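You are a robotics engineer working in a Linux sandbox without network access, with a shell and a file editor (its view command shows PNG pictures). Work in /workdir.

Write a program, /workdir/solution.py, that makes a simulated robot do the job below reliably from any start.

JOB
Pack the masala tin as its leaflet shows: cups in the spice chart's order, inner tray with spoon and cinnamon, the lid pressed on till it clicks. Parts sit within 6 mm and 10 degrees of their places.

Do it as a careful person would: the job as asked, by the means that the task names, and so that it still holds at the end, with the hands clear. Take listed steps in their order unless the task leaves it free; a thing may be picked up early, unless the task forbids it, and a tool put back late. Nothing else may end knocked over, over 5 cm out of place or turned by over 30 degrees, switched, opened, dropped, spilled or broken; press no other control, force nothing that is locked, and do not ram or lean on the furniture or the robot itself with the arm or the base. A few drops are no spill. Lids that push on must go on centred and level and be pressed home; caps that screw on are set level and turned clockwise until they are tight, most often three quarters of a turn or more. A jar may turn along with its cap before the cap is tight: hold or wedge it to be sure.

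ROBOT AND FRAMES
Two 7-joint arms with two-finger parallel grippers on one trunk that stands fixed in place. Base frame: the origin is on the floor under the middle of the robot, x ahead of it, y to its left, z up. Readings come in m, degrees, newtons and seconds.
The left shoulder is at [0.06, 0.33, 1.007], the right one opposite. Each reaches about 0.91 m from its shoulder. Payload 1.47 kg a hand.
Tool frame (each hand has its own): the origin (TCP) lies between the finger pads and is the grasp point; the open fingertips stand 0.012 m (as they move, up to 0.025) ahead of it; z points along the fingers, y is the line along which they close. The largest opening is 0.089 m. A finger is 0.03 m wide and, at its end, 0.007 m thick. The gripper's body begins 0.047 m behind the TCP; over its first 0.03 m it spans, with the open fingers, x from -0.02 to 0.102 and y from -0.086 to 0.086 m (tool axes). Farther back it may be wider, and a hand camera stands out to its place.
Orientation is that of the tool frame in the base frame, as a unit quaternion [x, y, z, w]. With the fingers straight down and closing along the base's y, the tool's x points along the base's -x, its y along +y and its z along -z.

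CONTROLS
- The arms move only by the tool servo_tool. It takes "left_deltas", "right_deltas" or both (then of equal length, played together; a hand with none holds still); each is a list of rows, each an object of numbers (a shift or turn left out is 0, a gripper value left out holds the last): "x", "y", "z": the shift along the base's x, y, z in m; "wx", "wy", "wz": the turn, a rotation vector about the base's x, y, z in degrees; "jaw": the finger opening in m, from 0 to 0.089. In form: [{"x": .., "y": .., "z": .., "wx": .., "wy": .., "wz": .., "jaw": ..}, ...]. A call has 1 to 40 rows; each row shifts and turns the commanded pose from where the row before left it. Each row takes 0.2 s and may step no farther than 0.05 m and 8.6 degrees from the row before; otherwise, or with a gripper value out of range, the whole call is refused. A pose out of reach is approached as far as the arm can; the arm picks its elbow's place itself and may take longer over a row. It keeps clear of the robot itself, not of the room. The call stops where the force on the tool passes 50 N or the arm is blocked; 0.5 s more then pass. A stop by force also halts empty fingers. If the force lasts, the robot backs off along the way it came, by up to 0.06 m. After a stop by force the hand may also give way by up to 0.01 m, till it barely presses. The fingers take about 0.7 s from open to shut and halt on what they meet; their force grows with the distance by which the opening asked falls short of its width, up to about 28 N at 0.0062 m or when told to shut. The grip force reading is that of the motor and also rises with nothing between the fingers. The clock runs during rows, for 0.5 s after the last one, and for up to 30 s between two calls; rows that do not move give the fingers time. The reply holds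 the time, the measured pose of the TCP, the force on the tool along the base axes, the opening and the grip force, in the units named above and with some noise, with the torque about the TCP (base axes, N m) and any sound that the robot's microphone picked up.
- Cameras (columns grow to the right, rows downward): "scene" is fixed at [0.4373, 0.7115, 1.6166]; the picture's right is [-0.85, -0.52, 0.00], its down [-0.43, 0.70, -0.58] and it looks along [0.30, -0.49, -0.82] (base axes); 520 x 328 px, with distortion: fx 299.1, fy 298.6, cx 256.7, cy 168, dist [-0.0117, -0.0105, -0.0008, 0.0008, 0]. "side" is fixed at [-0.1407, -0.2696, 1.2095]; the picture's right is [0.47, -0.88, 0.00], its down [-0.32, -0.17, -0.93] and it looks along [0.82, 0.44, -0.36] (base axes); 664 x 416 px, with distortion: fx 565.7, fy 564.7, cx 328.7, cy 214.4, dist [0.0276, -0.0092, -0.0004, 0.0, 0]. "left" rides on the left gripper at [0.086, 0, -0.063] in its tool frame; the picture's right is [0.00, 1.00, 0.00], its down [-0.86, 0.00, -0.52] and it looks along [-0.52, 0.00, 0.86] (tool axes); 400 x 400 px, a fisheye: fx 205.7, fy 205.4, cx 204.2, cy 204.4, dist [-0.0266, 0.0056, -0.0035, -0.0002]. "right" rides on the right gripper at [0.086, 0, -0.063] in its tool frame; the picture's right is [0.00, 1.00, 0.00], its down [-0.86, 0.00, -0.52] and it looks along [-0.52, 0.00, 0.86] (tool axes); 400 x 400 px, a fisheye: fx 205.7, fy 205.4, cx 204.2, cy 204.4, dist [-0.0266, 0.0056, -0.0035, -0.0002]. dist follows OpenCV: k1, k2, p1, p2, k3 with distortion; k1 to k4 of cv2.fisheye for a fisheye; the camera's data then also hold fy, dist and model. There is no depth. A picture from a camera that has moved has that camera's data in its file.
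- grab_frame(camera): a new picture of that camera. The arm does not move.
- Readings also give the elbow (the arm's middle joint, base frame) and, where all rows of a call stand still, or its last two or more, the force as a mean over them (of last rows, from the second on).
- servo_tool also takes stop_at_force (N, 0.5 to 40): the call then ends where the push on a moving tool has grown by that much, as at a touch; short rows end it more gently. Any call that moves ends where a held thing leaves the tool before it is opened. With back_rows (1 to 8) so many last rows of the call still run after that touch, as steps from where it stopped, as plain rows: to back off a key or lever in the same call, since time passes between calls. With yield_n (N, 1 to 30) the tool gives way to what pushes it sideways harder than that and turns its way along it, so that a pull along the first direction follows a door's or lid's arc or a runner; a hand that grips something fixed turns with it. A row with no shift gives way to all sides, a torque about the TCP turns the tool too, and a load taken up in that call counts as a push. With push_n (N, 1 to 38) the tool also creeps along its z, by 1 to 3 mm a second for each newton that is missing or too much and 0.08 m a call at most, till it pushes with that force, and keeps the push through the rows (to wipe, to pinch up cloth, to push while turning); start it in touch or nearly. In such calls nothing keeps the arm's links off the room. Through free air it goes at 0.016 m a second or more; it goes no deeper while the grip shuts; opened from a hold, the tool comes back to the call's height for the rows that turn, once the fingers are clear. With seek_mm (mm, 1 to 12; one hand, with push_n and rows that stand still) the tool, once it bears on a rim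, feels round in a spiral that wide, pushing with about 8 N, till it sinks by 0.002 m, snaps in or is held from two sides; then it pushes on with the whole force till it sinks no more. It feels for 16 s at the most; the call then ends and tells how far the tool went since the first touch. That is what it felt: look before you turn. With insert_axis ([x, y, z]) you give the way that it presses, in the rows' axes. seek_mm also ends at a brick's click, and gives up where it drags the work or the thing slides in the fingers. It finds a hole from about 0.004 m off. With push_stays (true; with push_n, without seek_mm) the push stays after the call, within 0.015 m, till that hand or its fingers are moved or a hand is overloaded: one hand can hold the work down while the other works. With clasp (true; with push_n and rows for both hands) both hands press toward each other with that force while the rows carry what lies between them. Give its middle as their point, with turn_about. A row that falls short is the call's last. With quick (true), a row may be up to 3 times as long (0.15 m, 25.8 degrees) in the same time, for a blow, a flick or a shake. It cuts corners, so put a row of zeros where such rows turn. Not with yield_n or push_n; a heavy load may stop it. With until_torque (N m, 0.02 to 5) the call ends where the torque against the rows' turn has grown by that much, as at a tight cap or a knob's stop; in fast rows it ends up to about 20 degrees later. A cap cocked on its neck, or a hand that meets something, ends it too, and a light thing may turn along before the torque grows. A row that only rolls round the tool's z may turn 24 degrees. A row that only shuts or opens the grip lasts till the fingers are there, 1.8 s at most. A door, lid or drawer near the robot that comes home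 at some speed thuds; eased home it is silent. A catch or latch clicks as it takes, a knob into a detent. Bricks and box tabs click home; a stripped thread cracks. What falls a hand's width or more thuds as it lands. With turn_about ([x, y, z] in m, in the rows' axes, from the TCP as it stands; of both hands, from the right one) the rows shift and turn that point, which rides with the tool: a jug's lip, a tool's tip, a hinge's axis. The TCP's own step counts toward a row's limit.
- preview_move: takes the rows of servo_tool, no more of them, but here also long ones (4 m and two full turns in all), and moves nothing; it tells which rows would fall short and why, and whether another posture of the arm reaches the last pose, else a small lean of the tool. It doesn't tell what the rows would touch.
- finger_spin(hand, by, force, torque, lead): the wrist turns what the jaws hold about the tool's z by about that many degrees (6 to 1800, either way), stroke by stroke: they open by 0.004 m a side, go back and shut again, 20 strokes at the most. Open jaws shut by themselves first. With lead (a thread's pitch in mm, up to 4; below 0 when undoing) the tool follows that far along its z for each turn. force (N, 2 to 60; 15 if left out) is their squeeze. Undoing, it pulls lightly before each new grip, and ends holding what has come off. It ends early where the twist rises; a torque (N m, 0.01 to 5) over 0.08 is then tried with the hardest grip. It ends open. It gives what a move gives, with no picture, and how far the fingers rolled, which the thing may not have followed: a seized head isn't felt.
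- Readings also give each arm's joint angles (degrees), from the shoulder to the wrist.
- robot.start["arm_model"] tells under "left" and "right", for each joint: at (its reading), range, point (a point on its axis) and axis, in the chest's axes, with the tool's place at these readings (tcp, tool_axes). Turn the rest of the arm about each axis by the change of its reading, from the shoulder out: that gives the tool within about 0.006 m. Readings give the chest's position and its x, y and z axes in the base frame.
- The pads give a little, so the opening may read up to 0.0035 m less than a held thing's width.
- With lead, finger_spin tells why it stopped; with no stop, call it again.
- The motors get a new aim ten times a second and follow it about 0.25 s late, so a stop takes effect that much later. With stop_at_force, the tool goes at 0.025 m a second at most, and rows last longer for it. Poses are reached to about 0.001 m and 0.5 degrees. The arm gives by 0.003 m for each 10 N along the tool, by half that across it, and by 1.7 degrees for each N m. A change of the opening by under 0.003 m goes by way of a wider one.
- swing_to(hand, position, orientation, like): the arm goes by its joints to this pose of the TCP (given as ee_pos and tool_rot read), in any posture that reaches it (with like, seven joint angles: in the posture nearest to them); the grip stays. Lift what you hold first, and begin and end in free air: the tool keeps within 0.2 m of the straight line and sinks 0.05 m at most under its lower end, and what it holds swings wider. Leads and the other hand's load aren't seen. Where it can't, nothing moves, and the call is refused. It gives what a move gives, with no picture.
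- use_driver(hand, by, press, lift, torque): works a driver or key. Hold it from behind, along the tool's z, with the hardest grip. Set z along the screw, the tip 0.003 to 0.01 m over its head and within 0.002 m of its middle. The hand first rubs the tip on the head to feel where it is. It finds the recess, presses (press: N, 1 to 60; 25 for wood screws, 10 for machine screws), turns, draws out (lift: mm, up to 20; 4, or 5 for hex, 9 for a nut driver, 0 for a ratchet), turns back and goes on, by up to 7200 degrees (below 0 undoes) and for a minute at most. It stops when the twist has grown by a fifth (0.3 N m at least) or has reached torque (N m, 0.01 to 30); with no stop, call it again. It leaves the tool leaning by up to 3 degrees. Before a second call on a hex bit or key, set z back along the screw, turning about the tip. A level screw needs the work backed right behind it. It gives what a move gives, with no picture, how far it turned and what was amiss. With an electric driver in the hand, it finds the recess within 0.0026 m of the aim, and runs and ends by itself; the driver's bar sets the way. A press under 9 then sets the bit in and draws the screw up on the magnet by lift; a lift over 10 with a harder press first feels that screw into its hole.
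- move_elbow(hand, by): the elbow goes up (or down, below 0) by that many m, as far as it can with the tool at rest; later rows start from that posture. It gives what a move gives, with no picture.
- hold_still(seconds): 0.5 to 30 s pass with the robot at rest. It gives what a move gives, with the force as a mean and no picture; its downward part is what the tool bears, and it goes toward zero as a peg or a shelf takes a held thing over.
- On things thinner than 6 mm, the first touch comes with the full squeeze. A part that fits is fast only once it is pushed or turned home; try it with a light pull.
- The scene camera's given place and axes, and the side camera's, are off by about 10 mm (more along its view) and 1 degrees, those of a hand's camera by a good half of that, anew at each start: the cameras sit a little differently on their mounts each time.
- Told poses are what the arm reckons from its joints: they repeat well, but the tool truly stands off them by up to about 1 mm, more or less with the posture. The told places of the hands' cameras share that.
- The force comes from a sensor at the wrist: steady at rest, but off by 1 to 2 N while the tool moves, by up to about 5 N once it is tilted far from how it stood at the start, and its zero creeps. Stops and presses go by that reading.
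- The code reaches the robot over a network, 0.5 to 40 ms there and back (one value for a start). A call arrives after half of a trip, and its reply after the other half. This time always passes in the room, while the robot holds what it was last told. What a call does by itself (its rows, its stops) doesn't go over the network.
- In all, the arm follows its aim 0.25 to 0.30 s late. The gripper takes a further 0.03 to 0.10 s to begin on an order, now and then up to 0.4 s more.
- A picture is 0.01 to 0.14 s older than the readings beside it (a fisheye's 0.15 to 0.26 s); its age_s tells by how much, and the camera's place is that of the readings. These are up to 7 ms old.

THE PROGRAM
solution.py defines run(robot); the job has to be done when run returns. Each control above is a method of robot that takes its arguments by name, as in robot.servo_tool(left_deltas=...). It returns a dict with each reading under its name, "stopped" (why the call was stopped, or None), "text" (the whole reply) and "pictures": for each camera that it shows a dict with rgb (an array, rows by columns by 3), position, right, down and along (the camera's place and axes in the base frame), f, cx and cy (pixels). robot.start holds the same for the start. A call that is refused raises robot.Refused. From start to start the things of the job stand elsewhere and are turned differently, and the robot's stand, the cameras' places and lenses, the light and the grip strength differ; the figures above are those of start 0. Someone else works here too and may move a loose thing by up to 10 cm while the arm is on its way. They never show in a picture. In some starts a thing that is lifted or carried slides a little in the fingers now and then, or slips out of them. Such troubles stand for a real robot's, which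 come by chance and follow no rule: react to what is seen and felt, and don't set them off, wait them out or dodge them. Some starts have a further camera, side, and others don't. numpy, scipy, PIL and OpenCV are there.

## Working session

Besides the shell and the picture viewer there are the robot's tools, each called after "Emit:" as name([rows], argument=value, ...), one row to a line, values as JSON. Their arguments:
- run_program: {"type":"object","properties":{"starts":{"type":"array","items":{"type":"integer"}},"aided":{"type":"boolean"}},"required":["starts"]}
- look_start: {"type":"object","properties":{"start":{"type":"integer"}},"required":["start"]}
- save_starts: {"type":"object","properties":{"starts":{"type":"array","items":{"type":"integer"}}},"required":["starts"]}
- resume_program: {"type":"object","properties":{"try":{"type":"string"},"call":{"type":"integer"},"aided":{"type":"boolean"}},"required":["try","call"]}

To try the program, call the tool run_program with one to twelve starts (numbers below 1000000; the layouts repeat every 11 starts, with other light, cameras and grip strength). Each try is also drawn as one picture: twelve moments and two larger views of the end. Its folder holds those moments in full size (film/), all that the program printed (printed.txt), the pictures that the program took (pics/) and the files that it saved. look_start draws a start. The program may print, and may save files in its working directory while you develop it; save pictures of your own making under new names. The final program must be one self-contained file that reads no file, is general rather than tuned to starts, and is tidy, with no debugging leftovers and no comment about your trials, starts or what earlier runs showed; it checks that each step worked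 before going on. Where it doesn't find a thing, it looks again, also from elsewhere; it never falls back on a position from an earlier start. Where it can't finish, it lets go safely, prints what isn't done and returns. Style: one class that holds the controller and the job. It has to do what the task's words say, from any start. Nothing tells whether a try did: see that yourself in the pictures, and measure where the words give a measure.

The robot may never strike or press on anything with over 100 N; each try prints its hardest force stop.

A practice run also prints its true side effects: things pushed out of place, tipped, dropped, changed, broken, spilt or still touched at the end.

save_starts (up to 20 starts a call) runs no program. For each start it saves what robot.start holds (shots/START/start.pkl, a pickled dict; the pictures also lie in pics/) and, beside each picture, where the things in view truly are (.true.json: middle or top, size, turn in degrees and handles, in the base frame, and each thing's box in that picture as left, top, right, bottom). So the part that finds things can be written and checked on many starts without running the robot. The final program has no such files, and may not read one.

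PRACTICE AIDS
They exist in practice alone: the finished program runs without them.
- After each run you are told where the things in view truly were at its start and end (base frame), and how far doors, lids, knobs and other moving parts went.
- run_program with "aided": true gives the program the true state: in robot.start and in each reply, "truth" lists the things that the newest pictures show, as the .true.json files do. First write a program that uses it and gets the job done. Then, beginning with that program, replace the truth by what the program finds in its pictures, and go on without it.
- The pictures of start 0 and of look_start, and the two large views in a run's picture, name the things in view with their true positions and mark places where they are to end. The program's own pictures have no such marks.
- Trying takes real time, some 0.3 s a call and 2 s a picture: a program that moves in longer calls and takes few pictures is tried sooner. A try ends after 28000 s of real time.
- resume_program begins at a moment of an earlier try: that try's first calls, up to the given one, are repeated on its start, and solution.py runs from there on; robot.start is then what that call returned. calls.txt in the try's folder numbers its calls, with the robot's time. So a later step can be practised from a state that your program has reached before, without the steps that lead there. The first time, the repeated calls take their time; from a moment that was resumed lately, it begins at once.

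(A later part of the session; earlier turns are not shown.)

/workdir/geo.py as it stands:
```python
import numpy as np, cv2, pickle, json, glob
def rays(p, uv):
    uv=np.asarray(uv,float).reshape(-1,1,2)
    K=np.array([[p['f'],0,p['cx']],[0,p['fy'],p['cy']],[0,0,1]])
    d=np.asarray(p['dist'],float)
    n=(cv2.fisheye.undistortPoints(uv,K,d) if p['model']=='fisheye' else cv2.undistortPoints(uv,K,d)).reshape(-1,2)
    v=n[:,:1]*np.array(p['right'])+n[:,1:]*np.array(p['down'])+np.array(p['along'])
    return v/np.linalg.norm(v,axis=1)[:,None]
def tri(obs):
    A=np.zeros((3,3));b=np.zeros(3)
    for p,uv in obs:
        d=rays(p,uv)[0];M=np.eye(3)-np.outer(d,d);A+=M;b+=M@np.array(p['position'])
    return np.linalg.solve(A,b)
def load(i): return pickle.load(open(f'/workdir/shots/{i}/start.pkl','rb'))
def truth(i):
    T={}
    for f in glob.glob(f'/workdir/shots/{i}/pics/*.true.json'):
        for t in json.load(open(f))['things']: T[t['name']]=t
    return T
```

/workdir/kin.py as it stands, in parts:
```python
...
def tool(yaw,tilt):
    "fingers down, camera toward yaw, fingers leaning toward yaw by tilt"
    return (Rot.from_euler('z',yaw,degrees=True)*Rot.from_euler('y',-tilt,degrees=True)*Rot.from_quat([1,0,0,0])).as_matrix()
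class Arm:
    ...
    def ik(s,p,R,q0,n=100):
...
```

View /workdir/v/a.png

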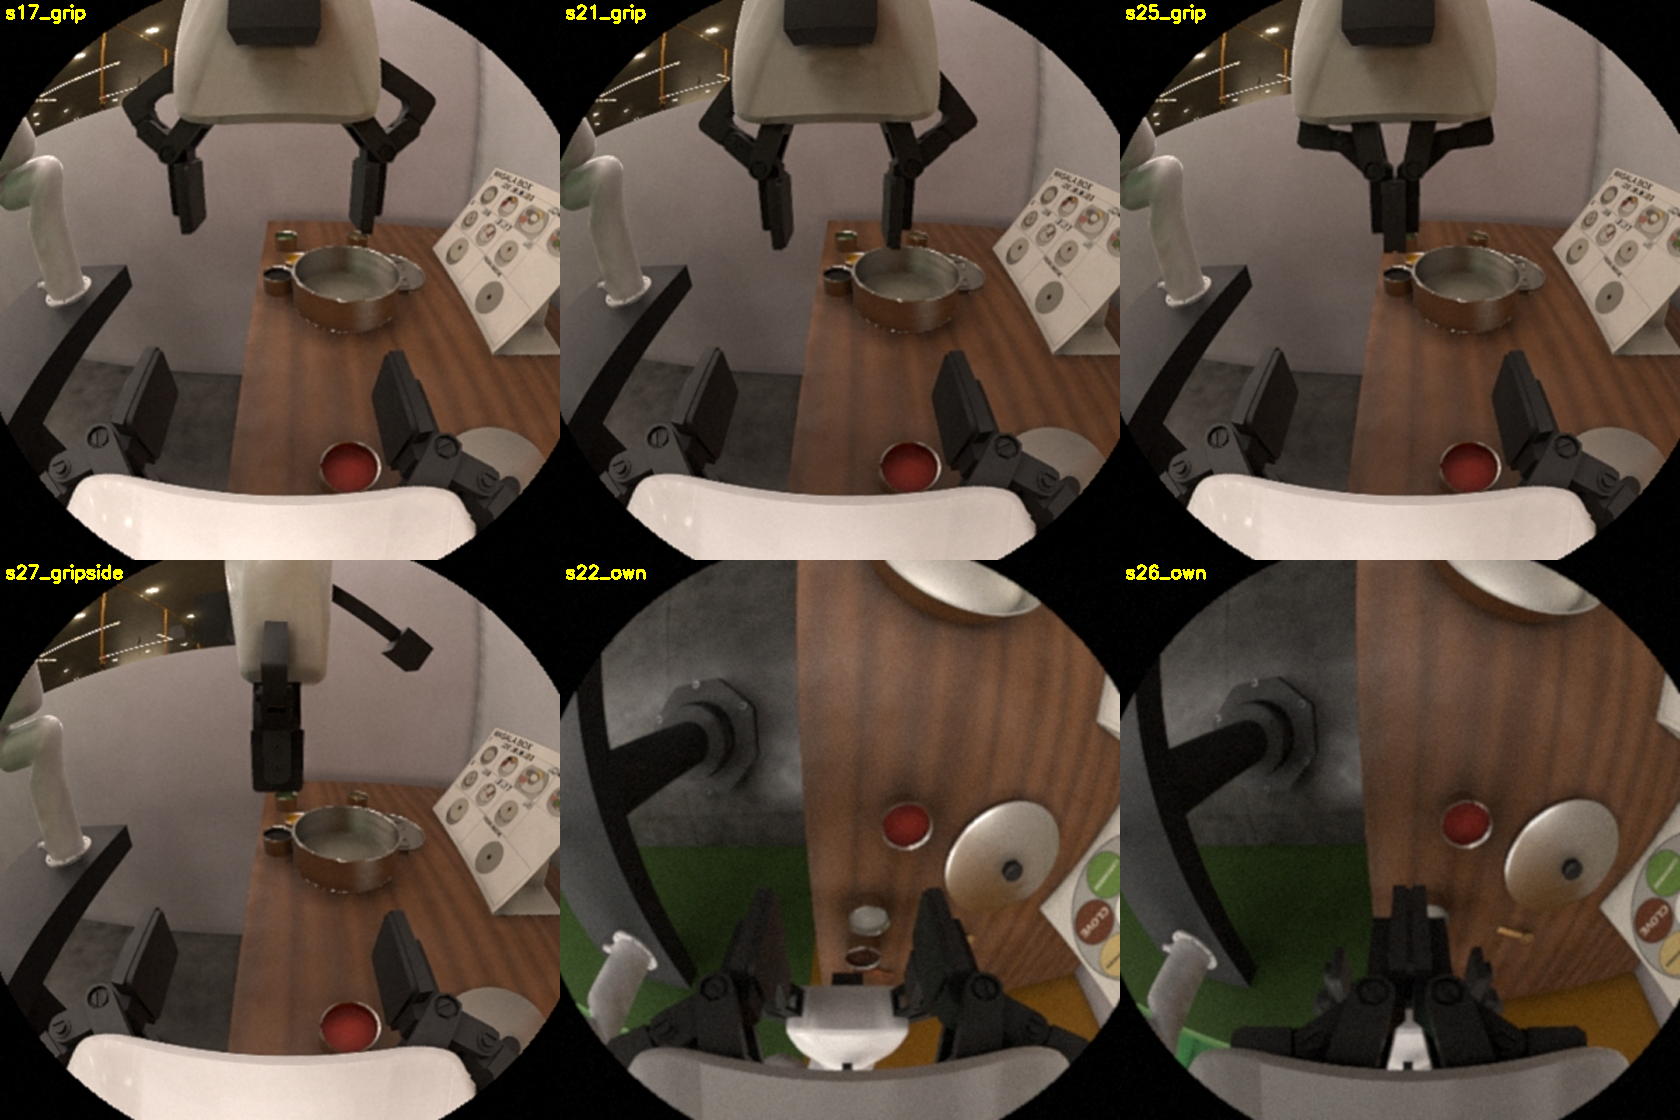

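View /workdir/v/b.png

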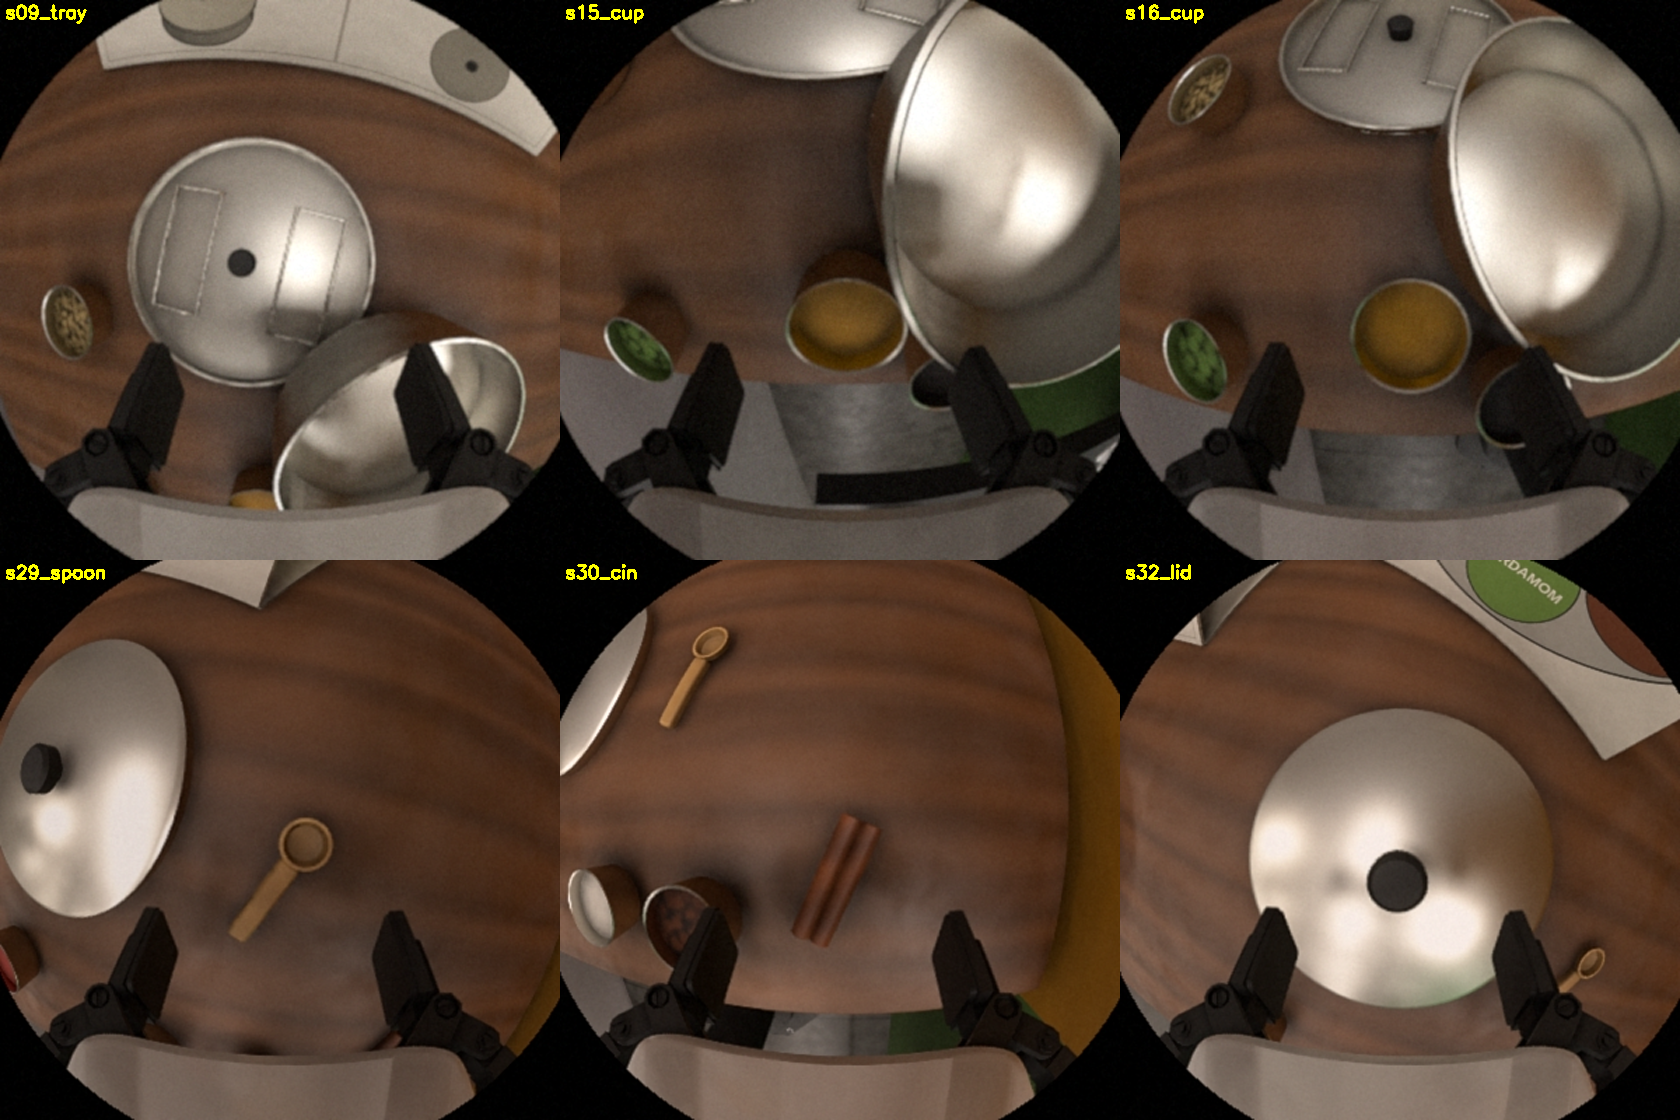

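View /workdir/v/c.png

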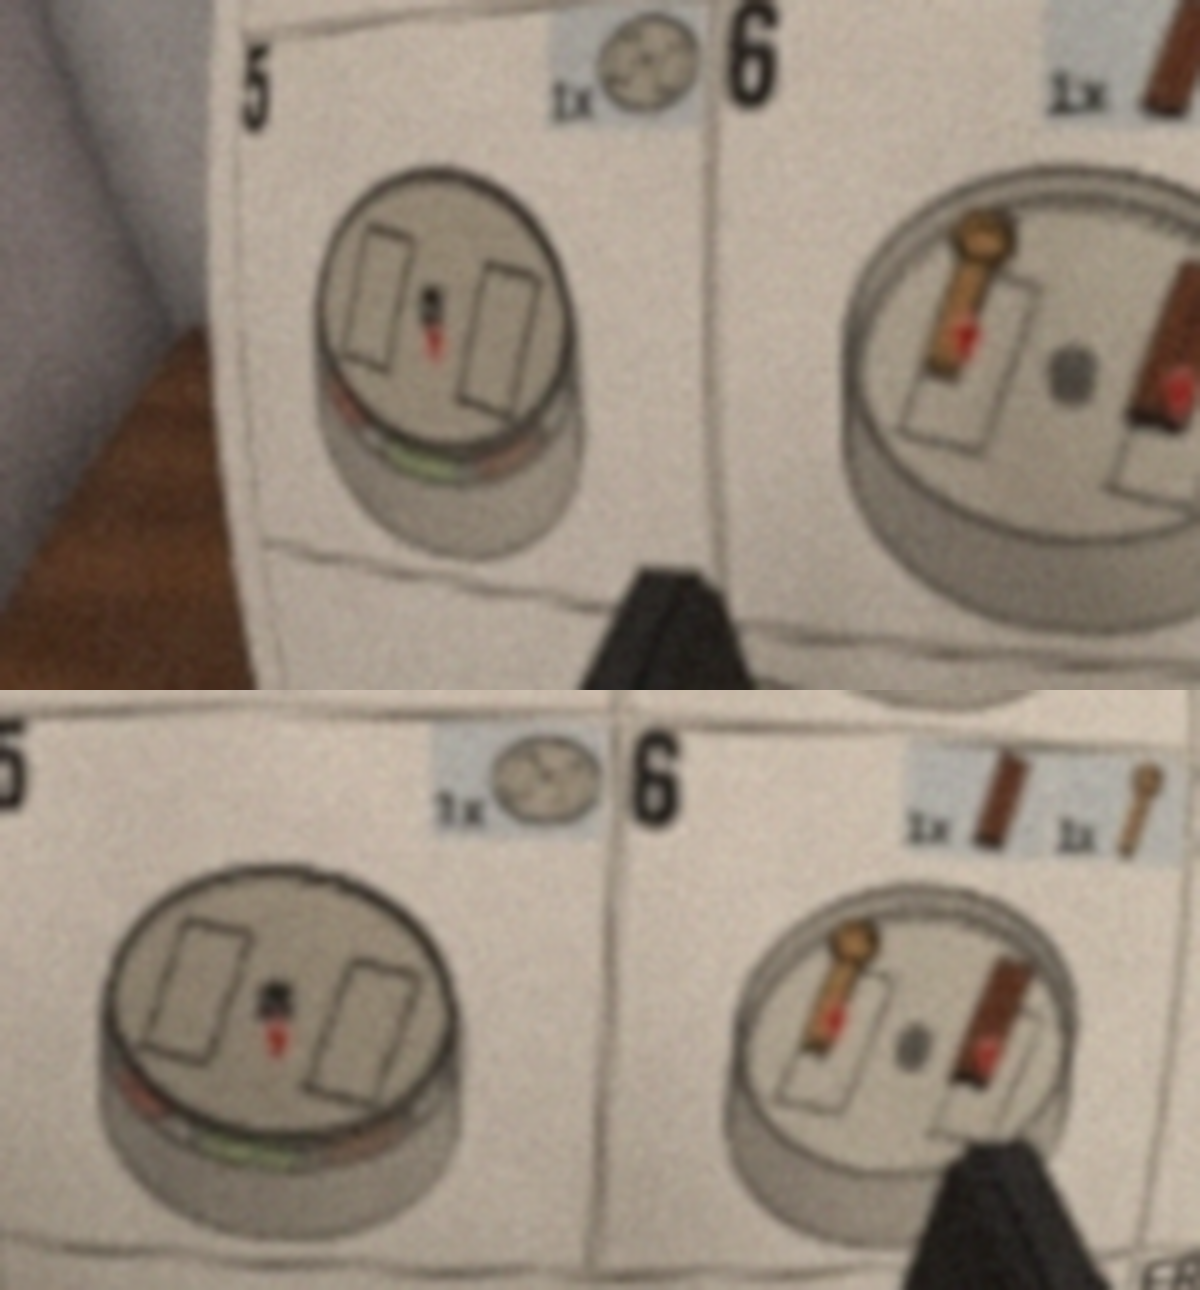

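```bash
cd /workdir; python3 - <<'E'
from geo import *; from kin import *
np.set_printoptions(precision=4,suppress=True,linewidth=170)
ims=[]
for i in range(20):
  s=load(i)
  for h in ('left','right'):
    p=s['pictures'][h];R=Rot.from_quat(s[h+'_tool_rot']).as_matrix()
    if i<8 or h=='left': print(i,h,R.T@(p['position']-np.array(s[h+'_ee_pos'])),R.T@p['along'],p['f'],p['cx'],p['cy'],p['dist'],p['rgb'].shape,p['model'])
  if i<12: ims.append(s['pictures']['left' if i%2 else 'right']['rgb'])
m=np.vstack([np.hstack([cv2.resize(x,(400,400)) for x in ims[k:k+4]]) for k in range(0,12,4)]);cv2.imwrite('v/a.png',m[:,:,::-1])
E
```

```text
0 left [ 0.0861  0.0005 -0.0635] [-0.5181  0.0002  0.8553] 205.7 204.2 204.4 [-0.0266  0.0056 -0.0035 -0.0002] (400, 400, 3) fisheye
0 right [ 0.0869  0.0005 -0.0641] [-0.5169 -0.0004  0.856 ] 205.7 204.2 204.4 [-0.0266  0.0056 -0.0035 -0.0002] (400, 400, 3) fisheye
1 left [ 0.086   0.0001 -0.0631] [-0.516  -0.0007  0.8566] 205.7 204.2 204.4 [-0.0266  0.0056 -0.0035 -0.0002] (400, 400, 3) fisheye
1 right [ 0.0856  0.0003 -0.0639] [-0.5161 -0.0002  0.8566] 205.7 204.2 204.4 [-0.0266  0.0056 -0.0035 -0.0002] (400, 400, 3) fisheye
2 left [ 0.0864  0.0002 -0.0637] [-0.5154  0.0016  0.8569] 205.7 204.2 204.4 [-0.0266  0.0056 -0.0035 -0.0002] (400, 400, 3) fisheye
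2 right [ 0.0865  0.0005 -0.0635] [-0.5165  0.0001  0.8563] 205.7 204.2 204.4 [-0.0266  0.0056 -0.0035 -0.0002] (400, 400, 3) fisheye
3 left [ 0.0867  0.0001 -0.0637] [-0.5159  0.0012  0.8567] 205.7 204.2 204.4 [-0.0266  0.0056 -0.0035 -0.0002] (400, 400, 3) fisheye
3 right [ 0.087   0.     -0.0641] [-0.5165  0.0003  0.8563] 205.7 204.2 204.4 [-0.0266  0.0056 -0.0035 -0.0002] (400, 400, 3) fisheye
4 left [ 0.0862  0.0003 -0.0635] [-0.5166 -0.0001  0.8562] 205.7 204.2 204.4 [-0.0266  0.0056 -0.0035 -0.0002] (400, 400, 3) fisheye
4 right [ 0.0867  0.0005 -0.0641] [-0.5166 -0.0002  0.8562] 205.7 204.2 204.4 [-0.0266  0.0056 -0.0035 -0.0002] (400, 400, 3) fisheye
5 left [ 0.0865 -0.0002 -0.0637] [-0.5159 -0.0012  0.8566] 205.7 204.2 204.4 [-0.0266  0.0056 -0.0035 -0.0002] (400, 400, 3) fisheye
5 right [ 0.0865 -0.0006 -0.0639] [-0.5171  0.0003  0.8559] 205.7 204.2 204.4 [-0.0266  0.0056 -0.0035 -0.0002] (400, 400, 3) fisheye
6 left [ 0.0869 -0.0002 -0.0634] [-0.5161 -0.0003  0.8565] 205.7 204.2 204.4 [-0.0266  0.0056 -0.0035 -0.0002] (400, 400, 3) fisheye
6 right [ 0.0864 -0.0006 -0.064 ] [-0.5167 -0.0013  0.8562] 205.7 204.2 204.4 [-0.0266  0.0056 -0.0035 -0.0002] (400, 400, 3) fisheye
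7 left [ 0.0867  0.0004 -0.0633] [-0.5184  0.0007  0.8552] 205.7 204.2 204.4 [-0.0266  0.0056 -0.0035 -0.0002] (400, 400, 3) fisheye
7 right [ 0.087   0.0003 -0.0637] [-0.5183 -0.0004  0.8552] 205.7 204.2 204.4 [-0.0266  0.0056 -0.0035 -0.0002] (400, 400, 3) fisheye
8 left [ 0.087   0.     -0.0628] [-0.5168 -0.0002  0.8561] 205.7 204.2 204.4 [-0.0266  0.0056 -0.0035 -0.0002] (400, 400, 3) fisheye
9 left [ 0.086  -0.0006 -0.0635] [-0.5161  0.0006  0.8566] 205.7 204.2 204.4 [-0.0266  0.0056 -0.0035 -0.0002] (400, 400, 3) fisheye
10 left [ 0.0867 -0.0004 -0.0631] [-0.5171  0.0003  0.8559] 205.7 204.2 204.4 [-0.0266  0.0056 -0.0035 -0.0002] (400, 400, 3) fisheye
11 left [ 0.0858  0.0006 -0.0633] [-0.5159 -0.0008  0.8567] 205.7 204.2 204.4 [-0.0266  0.0056 -0.0035 -0.0002] (400, 400, 3) fisheye
12 left [ 0.0864  0.0001 -0.0634] [-0.5184 -0.      0.8551] 205.7 204.2 204.4 [-0.0266  0.0056 -0.0035 -0.0002] (400, 400, 3) fisheye
13 left [ 0.0863  0.0007 -0.0635] [-0.5158  0.0013  0.8567] 205.7 204.2 204.4 [-0.0266  0.0056 -0.0035 -0.0002] (400, 400, 3) fisheye
14 left [ 0.0867  0.0004 -0.0634] [-0.518  -0.0012  0.8554] 205.7 204.2 204.4 [-0.0266  0.0056 -0.0035 -0.0002] (400, 400, 3) fisheye
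15 left [ 0.0862  0.0004 -0.0631] [-0.5175 -0.0005  0.8557] 205.7 204.2 204.4 [-0.0266  0.0056 -0.0035 -0.0002] (400, 400, 3) fisheye
16 left [ 0.0867  0.0003 -0.0636] [-0.5172  0.      0.8558] 205.7 204.2 204.4 [-0.0266  0.0056 -0.0035 -0.0002] (400, 400, 3) fisheye
17 left [ 0.0856 -0.0003 -0.0638] [-0.5167 -0.0001  0.8562] 205.7 204.2 204.4 [-0.0266  0.0056 -0.0035 -0.0002] (400, 400, 3) fisheye
18 left [ 0.086  -0.0004 -0.0633] [-0.5165  0.0014  0.8564] 205.7 204.2 204.4 [-0.0266  0.0056 -0.0035 -0.0002] (400, 400, 3) fisheye
19 left [ 0.0856  0.0007 -0.0633] [-0.5177  0.0002  0.8556] 205.7 204.2 204.4 [-0.0266  0.0056 -0.0035 -0.0002] (400, 400, 3) fisheye
```

View /workdir/v/a.png

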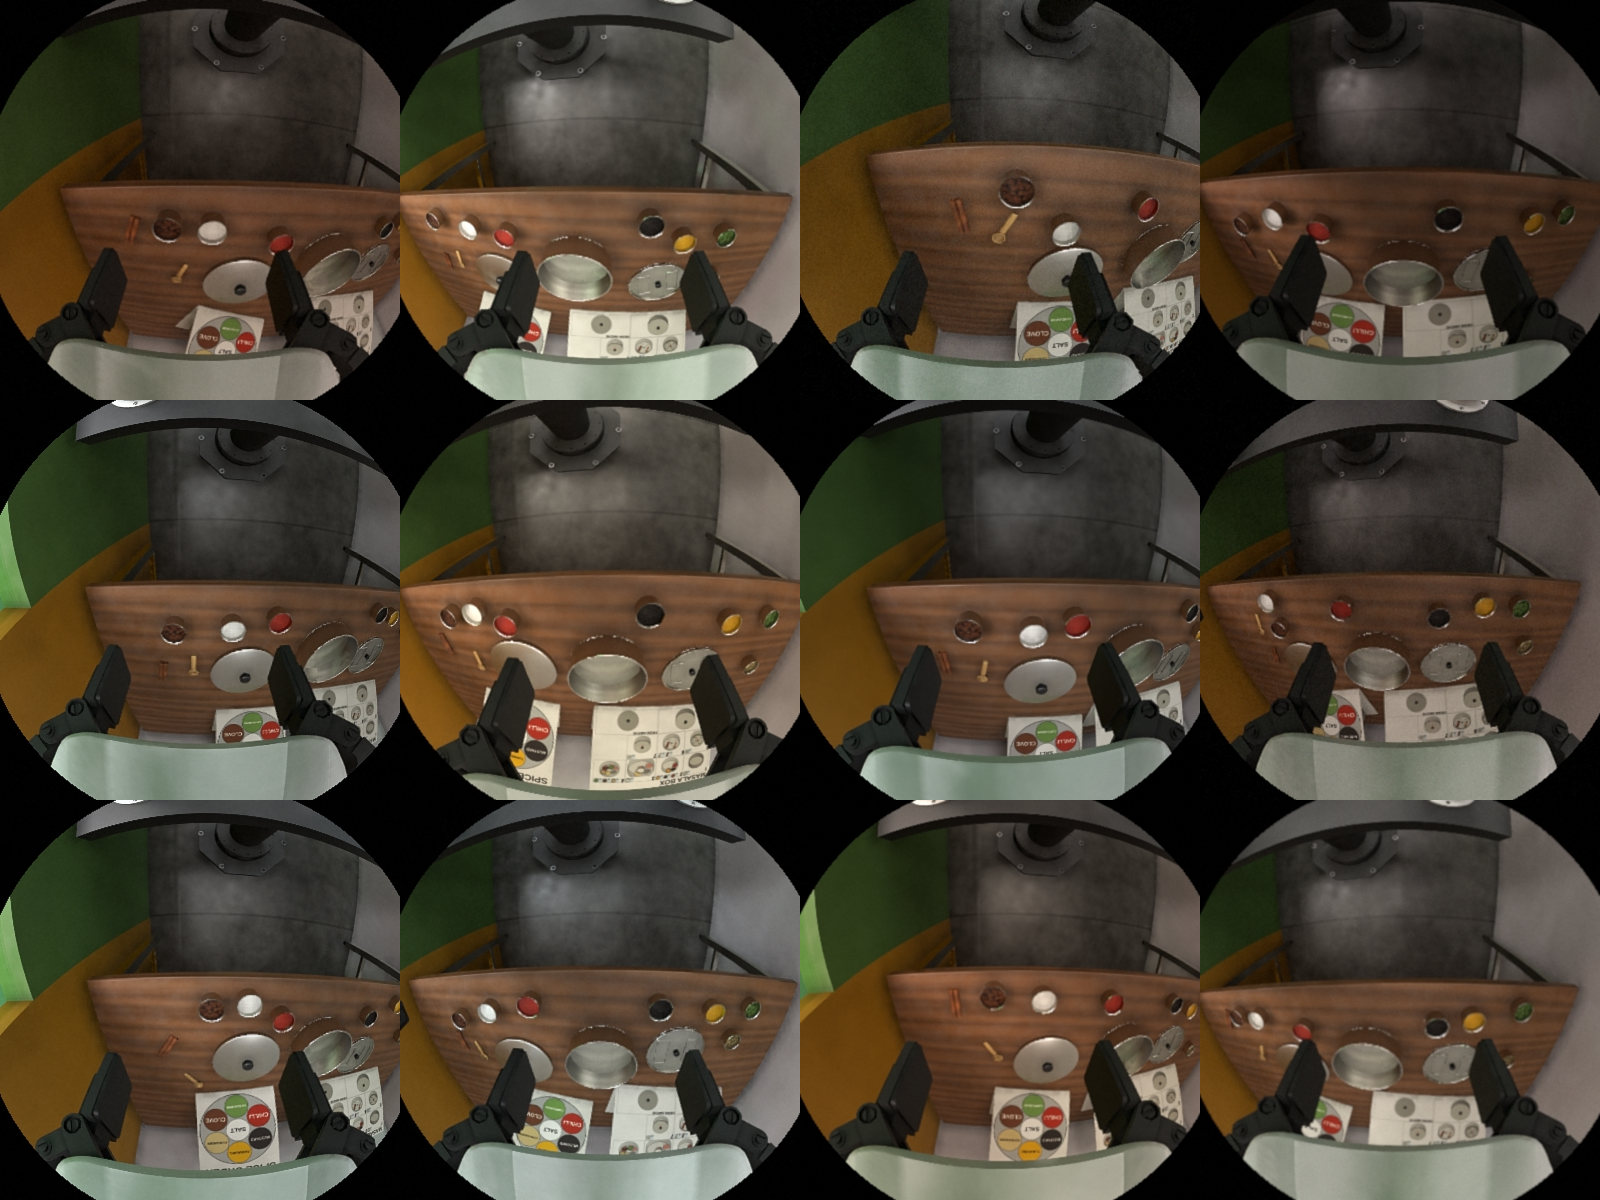

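```bash
cd /workdir; python3 - <<'E'
from geo import *; from kin import *
np.set_printoptions(precision=4,suppress=True,linewidth=170)
S=pickle.load(open('runs/003_start0/shots.pkl','rb'))
for n,h,p,s in S[::2]:
    R=Rot.from_quat(s[h+'_tool_rot']).as_matrix()
    print(n,h,R.T@(p['position']-np.array(s[h+'_ee_pos'])),R.T@p['along'],R.T@p['right'],p['age_s'])
E
(cat kin.py; cat <<'E'
import pickle
def run(robot):
    st=robot.start
    arms={h:Arm(st,h) for h in ('left','right')}
    last=[st]; shots=[]; T={}
    def note(r):
        tr=r.get('truth') or []
        if isinstance(tr,dict): tr=tr.get('things',[])
        for t in tr: T[t['name']]=t
    note(st)
    def go(h,p,R,jaw=None):
        s=last[0]
        p0,R0=np.array(s[h+'_ee_pos']),Rot.from_quat(s[h+'_tool_rot'])
        d=np.array(p)-p0;w=(Rot.from_matrix(R)*R0.inv()).as_rotvec(degrees=True)
        n=int(max(1,np.ceil(np.linalg.norm(d)/0.03),np.ceil(np.linalg.norm(w)/8)))
        row=dict(zip(('x','y','z','wx','wy','wz'),map(float,np.r_[d,w]/n)))
        if jaw is not None: row['jaw']=jaw
        r=robot.servo_tool(**{h+'_deltas':[row]*n+[{}]*3})
        last[0]=r
        if np.linalg.norm(np.array(r[h+'_ee_pos'])-p)>0.003 or r['stopped']: print(h,p,r[h+'_ee_pos'],r['stopped'],r[h+'_joint angles'])
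        return r
    def swing(h,p,R):
        q,e=arms[h].ik(np.array(p),R,[0,30,0,100,0,50,0])
        r=robot.swing_to(hand=h,position=list(p),orientation=Rot.from_matrix(R).as_quat().tolist(),like=q.tolist())
        last[0]=r
    def shot(c,name):
        r=robot.grab_frame(camera=c); note(r); shots.append((name,c,r['pictures'][c],{k:v for k,v in last[0].items() if k not in('pictures','text','truth')},dict(T)))
    def cam(h,c,yaw,tilt,name):
        R=tool(yaw,tilt); go(h,np.array(c)-R@[0.086,0,-0.063],R); shot(h,name)
    def at(n): return np.array(T[n]['centre'])
    swing('left',[0.52,0.3,1.0],tool(0,10))
    swing('right',[0.52,-0.3,1.0],tool(0,10))
    cam('left',[0.66,0.50,1.03],10,20,'survey')
    cam('left',[0.66,0.25,1.03],0,20,'survey')
    cam('left',[0.66,0.02,1.03],-20,20,'survey')
    cam('left',[0.64,0.10,0.98],-80,10,'survey')
    cam('left',[0.64,0.40,0.98],80,10,'survey')
    for n in ('turmeric cup','coriander seed cup','mustard seed cup'):
        c=at(n); go('left',[c[0],c[1],0.90],tool(0,10)); go('left',[c[0],c[1],0.83],tool(0,10)); shot('left',n); go('left',[c[0],c[1],0.88],tool(0,10))
    c=at('inner tray'); go('left',[c[0],c[1],0.88],tool(0,15)); go('left',[c[0],c[1],0.81],tool(0,15)); shot('left','inner tray'); go('left',[c[0],c[1],0.88],tool(0,15))
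    c=at('masala tin'); go('left',[c[0],c[1],0.86],tool(-10,12)); shot('left','masala tin')
    go('left',[0.52,0.35,1.0],tool(0,10))
    cam('right',[0.68,-0.30,1.03],0,20,'survey')
    cam('right',[0.68,-0.08,1.03],20,20,'survey')
    cam('right',[0.64,-0.05,0.98],80,10,'survey')
    cam('right',[0.64,-0.28,0.98],-70,10,'survey')
    for n,t in (('clove cup',5),('cinnamon stick',15),('spice spoon',22),('masala tin lid',22)):
        c=at(n); R=tool(20 if 'lid' in n else 0,t); go('right',[c[0],c[1],0.88],R); go('right',[c[0],c[1],c[2]+0.06],R); shot('right',n); go('right',[c[0],c[1],0.88],R)
    go('right',[0.52,-0.3,1.0],tool(0,10))
    pickle.dump(shots,open('shots.pkl','wb'))
E
) > solution.py
```

```text
home left [ 0.0863 -0.0003 -0.0634] [-0.5169  0.      0.856 ] [0.0001 1.     0.0001] 0.187
leaf left [ 0.0866 -0.0005 -0.063 ] [-0.5175 -0.0002  0.8557] [0.0001 1.     0.0002] 0.2
leaf left [ 0.0868 -0.0004 -0.0634] [-0.5179  0.0015  0.8555] [ 0.0012  1.     -0.001 ] 0.179
leaf left [ 0.0862  0.0007 -0.063 ] [-0.517   0.0007  0.8561] [ 0.0002  1.     -0.0008] 0.18
tray left [ 0.0862 -0.0005 -0.0639] [-0.5161  0.0003  0.8565] [ 0.0005  1.     -0.    ] 0.201
tray left [ 0.0865 -0.0003 -0.0637] [-0.5176  0.0012  0.8556] [-0.0006  1.     -0.0017] 0.182
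tin left [ 0.0864 -0.0003 -0.0633] [-0.5181  0.0001  0.8553] [-0.0001  1.     -0.0001] 0.198
cup left [ 0.0859 -0.0005 -0.0639] [-0.5171  0.0007  0.8559] [ 0.0008  1.     -0.0004] 0.205
cup left [ 0.0862 -0.0005 -0.0635] [-0.5175  0.0008  0.8557] [ 0.0012  1.     -0.0003] 0.184
own left [ 0.0866 -0.0002 -0.0636] [-0.5177 -0.0011  0.8556] [0.0003 1.     0.0017] 0.196
own left [ 0.0864 -0.0001 -0.0638] [-0.5164 -0.0001  0.8564] [0.     1.     0.0001] 0.203
own left [ 0.0866 -0.0001 -0.0635] [-0.5187 -0.      0.8549] [0.     1.     0.0001] 0.201
own left [ 0.087  -0.0002 -0.0633] [-0.5176  0.0007  0.8556] [ 0.0006  1.     -0.0005] 0.175
own left [ 0.0865 -0.0001 -0.0636] [-0.5165 -0.0003  0.8562] [0.0004 1.     0.0006] 0.172
spoon right [ 0.0862 -0.0011 -0.0643] [-0.5167  0.0006  0.8561] [0.0011 1.0001 0.    ] 0.155
cin right [ 0.086  -0.0005 -0.0642] [-0.5178 -0.0001  0.8555] [0.0006 1.     0.0005] 0.184
lid right [ 0.086  -0.001  -0.0642] [-0.5163  0.0009  0.8564] [-0.0003  1.     -0.0012] 0.159
```

Emit:
run_program(starts=[0,2,5,7,8,14], aided=true)

```text
start 0: the program ran to its end; ended at 96 s after 56 calls; force stops 0; side effects: none; picture: runs/004_start0/film.png
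truly, at the start (base frame, m): masala tin middle [0.706, 0.155, 0.771], turned -97.0 degrees; salt cup middle [0.578, -0.148, 0.758], turned -80.0 degrees; turmeric cup middle [0.582, 0.409, 0.758], turned -75.0 degrees; mustard seed cup middle [0.595, 0.323, 0.758], turned -72.0 degrees; chilli powder cup middle [0.613, -0.006, 0.758], turned -87.0 degrees; cardamom cup middle [0.558, 0.54, 0.758], turned -63.0 degrees; clove cup middle [0.573, -0.233, 0.758], turned -73.0 degrees; coriander seed cup middle [0.735, 0.549, 0.758], turned -84.0 degrees; inner tray middle [0.758, 0.388, 0.749], turned -97.0 degrees; spice spoon middle [0.73, -0.221, 0.745], turned -116.0 degrees; cinnamon stick middle [0.598, -0.315, 0.746], turned -114.0 degrees; masala tin lid middle [0.772, -0.073, 0.759], turned -91.0 degrees
truly, at the end (base frame, m): masala tin middle [0.706, 0.155, 0.771], turned -97.0 degrees; salt cup middle [0.578, -0.148, 0.758], turned -80.0 degrees; turmeric cup middle [0.582, 0.409, 0.758], turned -75.0 degrees; mustard seed cup middle [0.595, 0.323, 0.758], turned -72.0 degrees; chilli powder cup middle [0.613, -0.006, 0.758], turned -87.0 degrees; cardamom cup middle [0.558, 0.54, 0.758], turned -63.0 degrees; clove cup middle [0.573, -0.233, 0.758], turned -73.0 degrees; coriander seed cup middle [0.735, 0.549, 0.758], turned -84.0 degrees; inner tray middle [0.758, 0.388, 0.749], turned -97.0 degrees; spice spoon middle [0.73, -0.221, 0.745], turned -116.0 degrees; cinnamon stick middle [0.598, -0.315, 0.746], turned -114.0 degrees; masala tin lid middle [0.772, -0.073, 0.759], turned -91.0 degrees

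start 2: the program ran to its end; ended at 94 s after 56 calls; force stops 0; side effects: none; picture: runs/004_start2/film.png
truly, at the start (base frame, m): masala tin middle [0.754, 0.168, 0.771], turned -89.0 degrees; salt cup middle [0.65, -0.11, 0.758], turned -111.0 degrees; turmeric cup middle [0.581, 0.428, 0.758], turned -73.0 degrees; mustard seed cup middle [0.55, 0.339, 0.758], turned -79.0 degrees; chilli powder cup middle [0.598, 0.06, 0.758], turned -59.0 degrees; cardamom cup middle [0.602, 0.552, 0.758], turned -114.0 degrees; clove cup middle [0.565, -0.202, 0.758], turned -98.0 degrees; coriander seed cup middle [0.693, 0.519, 0.758], turned -80.0 degrees; inner tray middle [0.743, 0.362, 0.749], turned -90.0 degrees; spice spoon middle [0.655, -0.221, 0.745], turned -120.0 degrees; cinnamon stick middle [0.629, -0.303, 0.746], turned -83.0 degrees; masala tin lid middle [0.802, -0.074, 0.759], turned -86.0 degrees
truly, at the end (base frame, m): masala tin middle [0.754, 0.168, 0.771], turned -89.0 degrees; salt cup middle [0.65, -0.11, 0.758], turned -111.0 degrees; turmeric cup middle [0.581, 0.428, 0.758], turned -73.0 degrees; mustard seed cup middle [0.55, 0.339, 0.758], turned -79.0 degrees; chilli powder cup middle [0.598, 0.06, 0.758], turned -59.0 degrees; cardamom cup middle [0.602, 0.552, 0.758], turned -114.0 degrees; clove cup middle [0.565, -0.202, 0.758], turned -98.0 degrees; coriander seed cup middle [0.693, 0.519, 0.758], turned -80.0 degrees; inner tray middle [0.743, 0.362, 0.749], turned -90.0 degrees; spice spoon middle [0.655, -0.221, 0.745], turned -120.0 degrees; cinnamon stick middle [0.629, -0.303, 0.746], turned -83.0 degrees; masala tin lid middle [0.802, -0.074, 0.759], turned -86.0 degrees

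start 5: the program ran to its end; ended at 97 s after 56 calls; force stops 0; side effects: none; picture: runs/004_start5/film.png
truly, at the start (base frame, m): masala tin middle [0.728, 0.147, 0.771], turned -81.0 degrees; salt cup middle [0.563, -0.144, 0.758], turned -102.0 degrees; turmeric cup middle [0.597, 0.422, 0.758], turned -90.0 degrees; mustard seed cup middle [0.567, 0.228, 0.758], turned -88.0 degrees; chilli powder cup middle [0.593, -0.065, 0.758], turned -89.0 degrees; cardamom cup middle [0.59, 0.556, 0.758], turned -65.0 degrees; clove cup middle [0.577, -0.232, 0.758], turned -89.0 degrees; coriander seed cup middle [0.766, 0.575, 0.758], turned -75.0 degrees; inner tray middle [0.771, 0.376, 0.749], turned -79.0 degrees; spice spoon middle [0.741, -0.218, 0.745], turned -93.0 degrees; cinnamon stick middle [0.688, -0.329, 0.746], turned -86.0 degrees; masala tin lid middle [0.747, -0.075, 0.759], turned -83.0 degrees
truly, at the end (base frame, m): masala tin middle [0.728, 0.147, 0.771], turned -81.0 degrees; salt cup middle [0.563, -0.144, 0.758], turned -102.0 degrees; turmeric cup middle [0.597, 0.422, 0.758], turned -90.0 degrees; mustard seed cup middle [0.567, 0.228, 0.758], turned -88.0 degrees; chilli powder cup middle [0.593, -0.065, 0.758], turned -89.0 degrees; cardamom cup middle [0.59, 0.556, 0.758], turned -65.0 degrees; clove cup middle [0.577, -0.232, 0.758], turned -89.0 degrees; coriander seed cup middle [0.766, 0.575, 0.758], turned -75.0 degrees; inner tray middle [0.771, 0.376, 0.749], turned -79.0 degrees; spice spoon middle [0.741, -0.218, 0.745], turned -93.0 degrees; cinnamon stick middle [0.688, -0.329, 0.746], turned -86.0 degrees; masala tin lid middle [0.747, -0.075, 0.759], turned -83.0 degrees

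start 7: the program ran to its end; ended at 95 s after 56 calls; force stops 0; side effects: none; picture: runs/004_start7/film.png
truly, at the start (base frame, m): masala tin middle [0.748, 0.141, 0.771], turned -82.0 degrees; salt cup middle [0.548, -0.15, 0.758], turned -83.0 degrees; turmeric cup middle [0.563, 0.407, 0.758], turned -107.0 degrees; mustard seed cup middle [0.592, 0.297, 0.758], turned -64.0 degrees; chilli powder cup middle [0.571, 0.069, 0.758], turned -86.0 degrees; cardamom cup middle [0.569, 0.513, 0.758], turned -104.0 degrees; clove cup middle [0.637, -0.138, 0.758], turned -73.0 degrees; coriander seed cup middle [0.707, 0.58, 0.758], turned -124.0 degrees; inner tray middle [0.782, 0.35, 0.749], turned -88.0 degrees; spice spoon middle [0.639, -0.234, 0.745], turned -96.0 degrees; cinnamon stick middle [0.771, -0.228, 0.746], turned -100.0 degrees; masala tin lid middle [0.795, -0.093, 0.759], turned -88.0 degrees
truly, at the end (base frame, m): masala tin middle [0.748, 0.141, 0.771], turned -82.0 degrees; salt cup middle [0.548, -0.15, 0.758], turned -83.0 degrees; turmeric cup middle [0.563, 0.407, 0.758], turned -107.0 degrees; mustard seed cup middle [0.592, 0.297, 0.758], turned -64.0 degrees; chilli powder cup middle [0.571, 0.069, 0.758], turned -86.0 degrees; cardamom cup middle [0.569, 0.513, 0.758], turned -104.0 degrees; clove cup middle [0.637, -0.138, 0.758], turned -73.0 degrees; coriander seed cup middle [0.707, 0.58, 0.758], turned -124.0 degrees; inner tray middle [0.782, 0.35, 0.749], turned -88.0 degrees; spice spoon middle [0.639, -0.234, 0.745], turned -96.0 degrees; cinnamon stick middle [0.771, -0.228, 0.746], turned -100.0 degrees; masala tin lid middle [0.795, -0.093, 0.759], turned -88.0 degrees

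start 8: the program ran to its end; ended at 95 s after 56 calls; force stops 0; side effects: none; picture: runs/004_start8/film.png
truly, at the start (base frame, m): masala tin middle [0.697, 0.125, 0.771], turned -96.0 degrees; salt cup middle [0.551, -0.108, 0.758], turned -96.0 degrees; turmeric cup middle [0.558, 0.412, 0.758], turned -105.0 degrees; mustard seed cup middle [0.598, 0.275, 0.758], turned -60.0 degrees; chilli powder cup middle [0.596, -0.022, 0.758], turned -87.0 degrees; cardamom cup middle [0.585, 0.52, 0.758], turned -89.0 degrees; clove cup middle [0.561, -0.188, 0.758], turned -80.0 degrees; coriander seed cup middle [0.705, 0.552, 0.758], turned -66.0 degrees; inner tray middle [0.78, 0.333, 0.749], turned -91.0 degrees; spice spoon middle [0.831, -0.236, 0.745], turned -54.0 degrees; cinnamon stick middle [0.689, -0.297, 0.746], turned -123.0 degrees; masala tin lid middle [0.74, -0.088, 0.759], turned -93.0 degrees
truly, at the end (base frame, m): masala tin middle [0.697, 0.125, 0.771], turned -96.0 degrees; salt cup middle [0.551, -0.108, 0.758], turned -96.0 degrees; turmeric cup middle [0.558, 0.412, 0.758], turned -105.0 degrees; mustard seed cup middle [0.598, 0.275, 0.758], turned -60.0 degrees; chilli powder cup middle [0.596, -0.022, 0.758], turned -87.0 degrees; cardamom cup middle [0.585, 0.52, 0.758], turned -89.0 degrees; clove cup middle [0.561, -0.188, 0.758], turned -80.0 degrees; coriander seed cup middle [0.705, 0.552, 0.758], turned -66.0 degrees; inner tray middle [0.78, 0.333, 0.749], turned -91.0 degrees; spice spoon middle [0.831, -0.236, 0.745], turned -54.0 degrees; cinnamon stick middle [0.689, -0.297, 0.746], turned -123.0 degrees; masala tin lid middle [0.74, -0.088, 0.759], turned -93.0 degrees

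start 14: the program ran to its end; ended at 94 s after 56 calls; force stops 0; side effects: none; picture: runs/004_start14/film.png
truly, at the start (base frame, m): masala tin middle [0.747, 0.14, 0.771], turned -101.0 degrees; salt cup middle [0.585, -0.143, 0.758], turned -104.0 degrees; turmeric cup middle [0.595, 0.422, 0.758], turned -109.0 degrees; mustard seed cup middle [0.579, 0.222, 0.758], turned -99.0 degrees; chilli powder cup middle [0.614, -0.034, 0.758], turned -91.0 degrees; cardamom cup middle [0.576, 0.519, 0.758], turned -90.0 degrees; clove cup middle [0.614, -0.267, 0.758], turned -58.0 degrees; coriander seed cup middle [0.813, 0.497, 0.758], turned -103.0 degrees; inner tray middle [0.768, 0.353, 0.749], turned -93.0 degrees; spice spoon middle [0.747, -0.223, 0.745], turned -82.0 degrees; cinnamon stick middle [0.723, -0.324, 0.746], turned -84.0 degrees; masala tin lid middle [0.785, -0.088, 0.759], turned -90.0 degrees
truly, at the end (base frame, m): masala tin middle [0.747, 0.14, 0.771], turned -101.0 degrees; salt cup middle [0.585, -0.143, 0.758], turned -104.0 degrees; turmeric cup middle [0.595, 0.422, 0.758], turned -109.0 degrees; mustard seed cup middle [0.579, 0.222, 0.758], turned -99.0 degrees; chilli powder cup middle [0.614, -0.034, 0.758], turned -91.0 degrees; cardamom cup middle [0.576, 0.519, 0.758], turned -90.0 degrees; clove cup middle [0.614, -0.267, 0.758], turned -58.0 degrees; coriander seed cup middle [0.813, 0.497, 0.758], turned -103.0 degrees; inner tray middle [0.768, 0.353, 0.749], turned -93.0 degrees; spice spoon middle [0.747, -0.223, 0.745], turned -82.0 degrees; cinnamon stick middle [0.723, -0.324, 0.746], turned -84.0 degrees; masala tin lid middle [0.785, -0.088, 0.759], turned -90.0 degrees
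left [np.float64(0.813), np.float64(0.497), 0.9] [0.7953, 0.4909, 0.8971] None [-12.6, 71.6, -3.1, 18.4, 5.3, 80.5, -13.8]
left [np.float64(0.813), np.float64(0.497), 0.83] [0.7996, 0.4924, 0.8751] None [-12.9, 68.8, -0.8, 27.1, 3.1, 74.4, -13.8]
left [np.float64(0.813), np.float64(0.497), 0.88] [0.8004, 0.493, 0.8755] None [-13.0, 70.4, -0.7, 24.2, 3.0, 75.6, -13.7]
```

```bash
cd /workdir; cat > ds.py <<'E'
import pickle,numpy as np,cv2
from scipy.spatial.transform import Rotation as Rot
np.set_printoptions(precision=4,suppress=True,linewidth=170)
def shots(st,run='004'): return pickle.load(open(f'/workdir/runs/{run}_start{st}/shots.pkl','rb'))
def grid(ims,cols,out,sc=1):
    ims=[cv2.resize(i if i.ndim==3 else np.dstack([i]*3),None,fx=sc,fy=sc,interpolation=cv2.INTER_CUBIC) for i in ims]
    H=max(i.shape[0] for i in ims);W=max(i.shape[1] for i in ims)
    m=np.zeros(((len(ims)+cols-1)//cols*H,cols*W,3),np.uint8)
    for k,i in enumerate(ims): m[k//cols*H:k//cols*H+i.shape[0],k%cols*W:k%cols*W+i.shape[1]]=np.clip(i,0,255)
    cv2.imwrite('/workdir/v/'+out,m[:,:,::-1])
E
python3 -c "
from ds import *
S=shots(5); grid([s[2]['rgb'] for s in S],5,'a.png',0.85)"
```

```text
(no output)
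```

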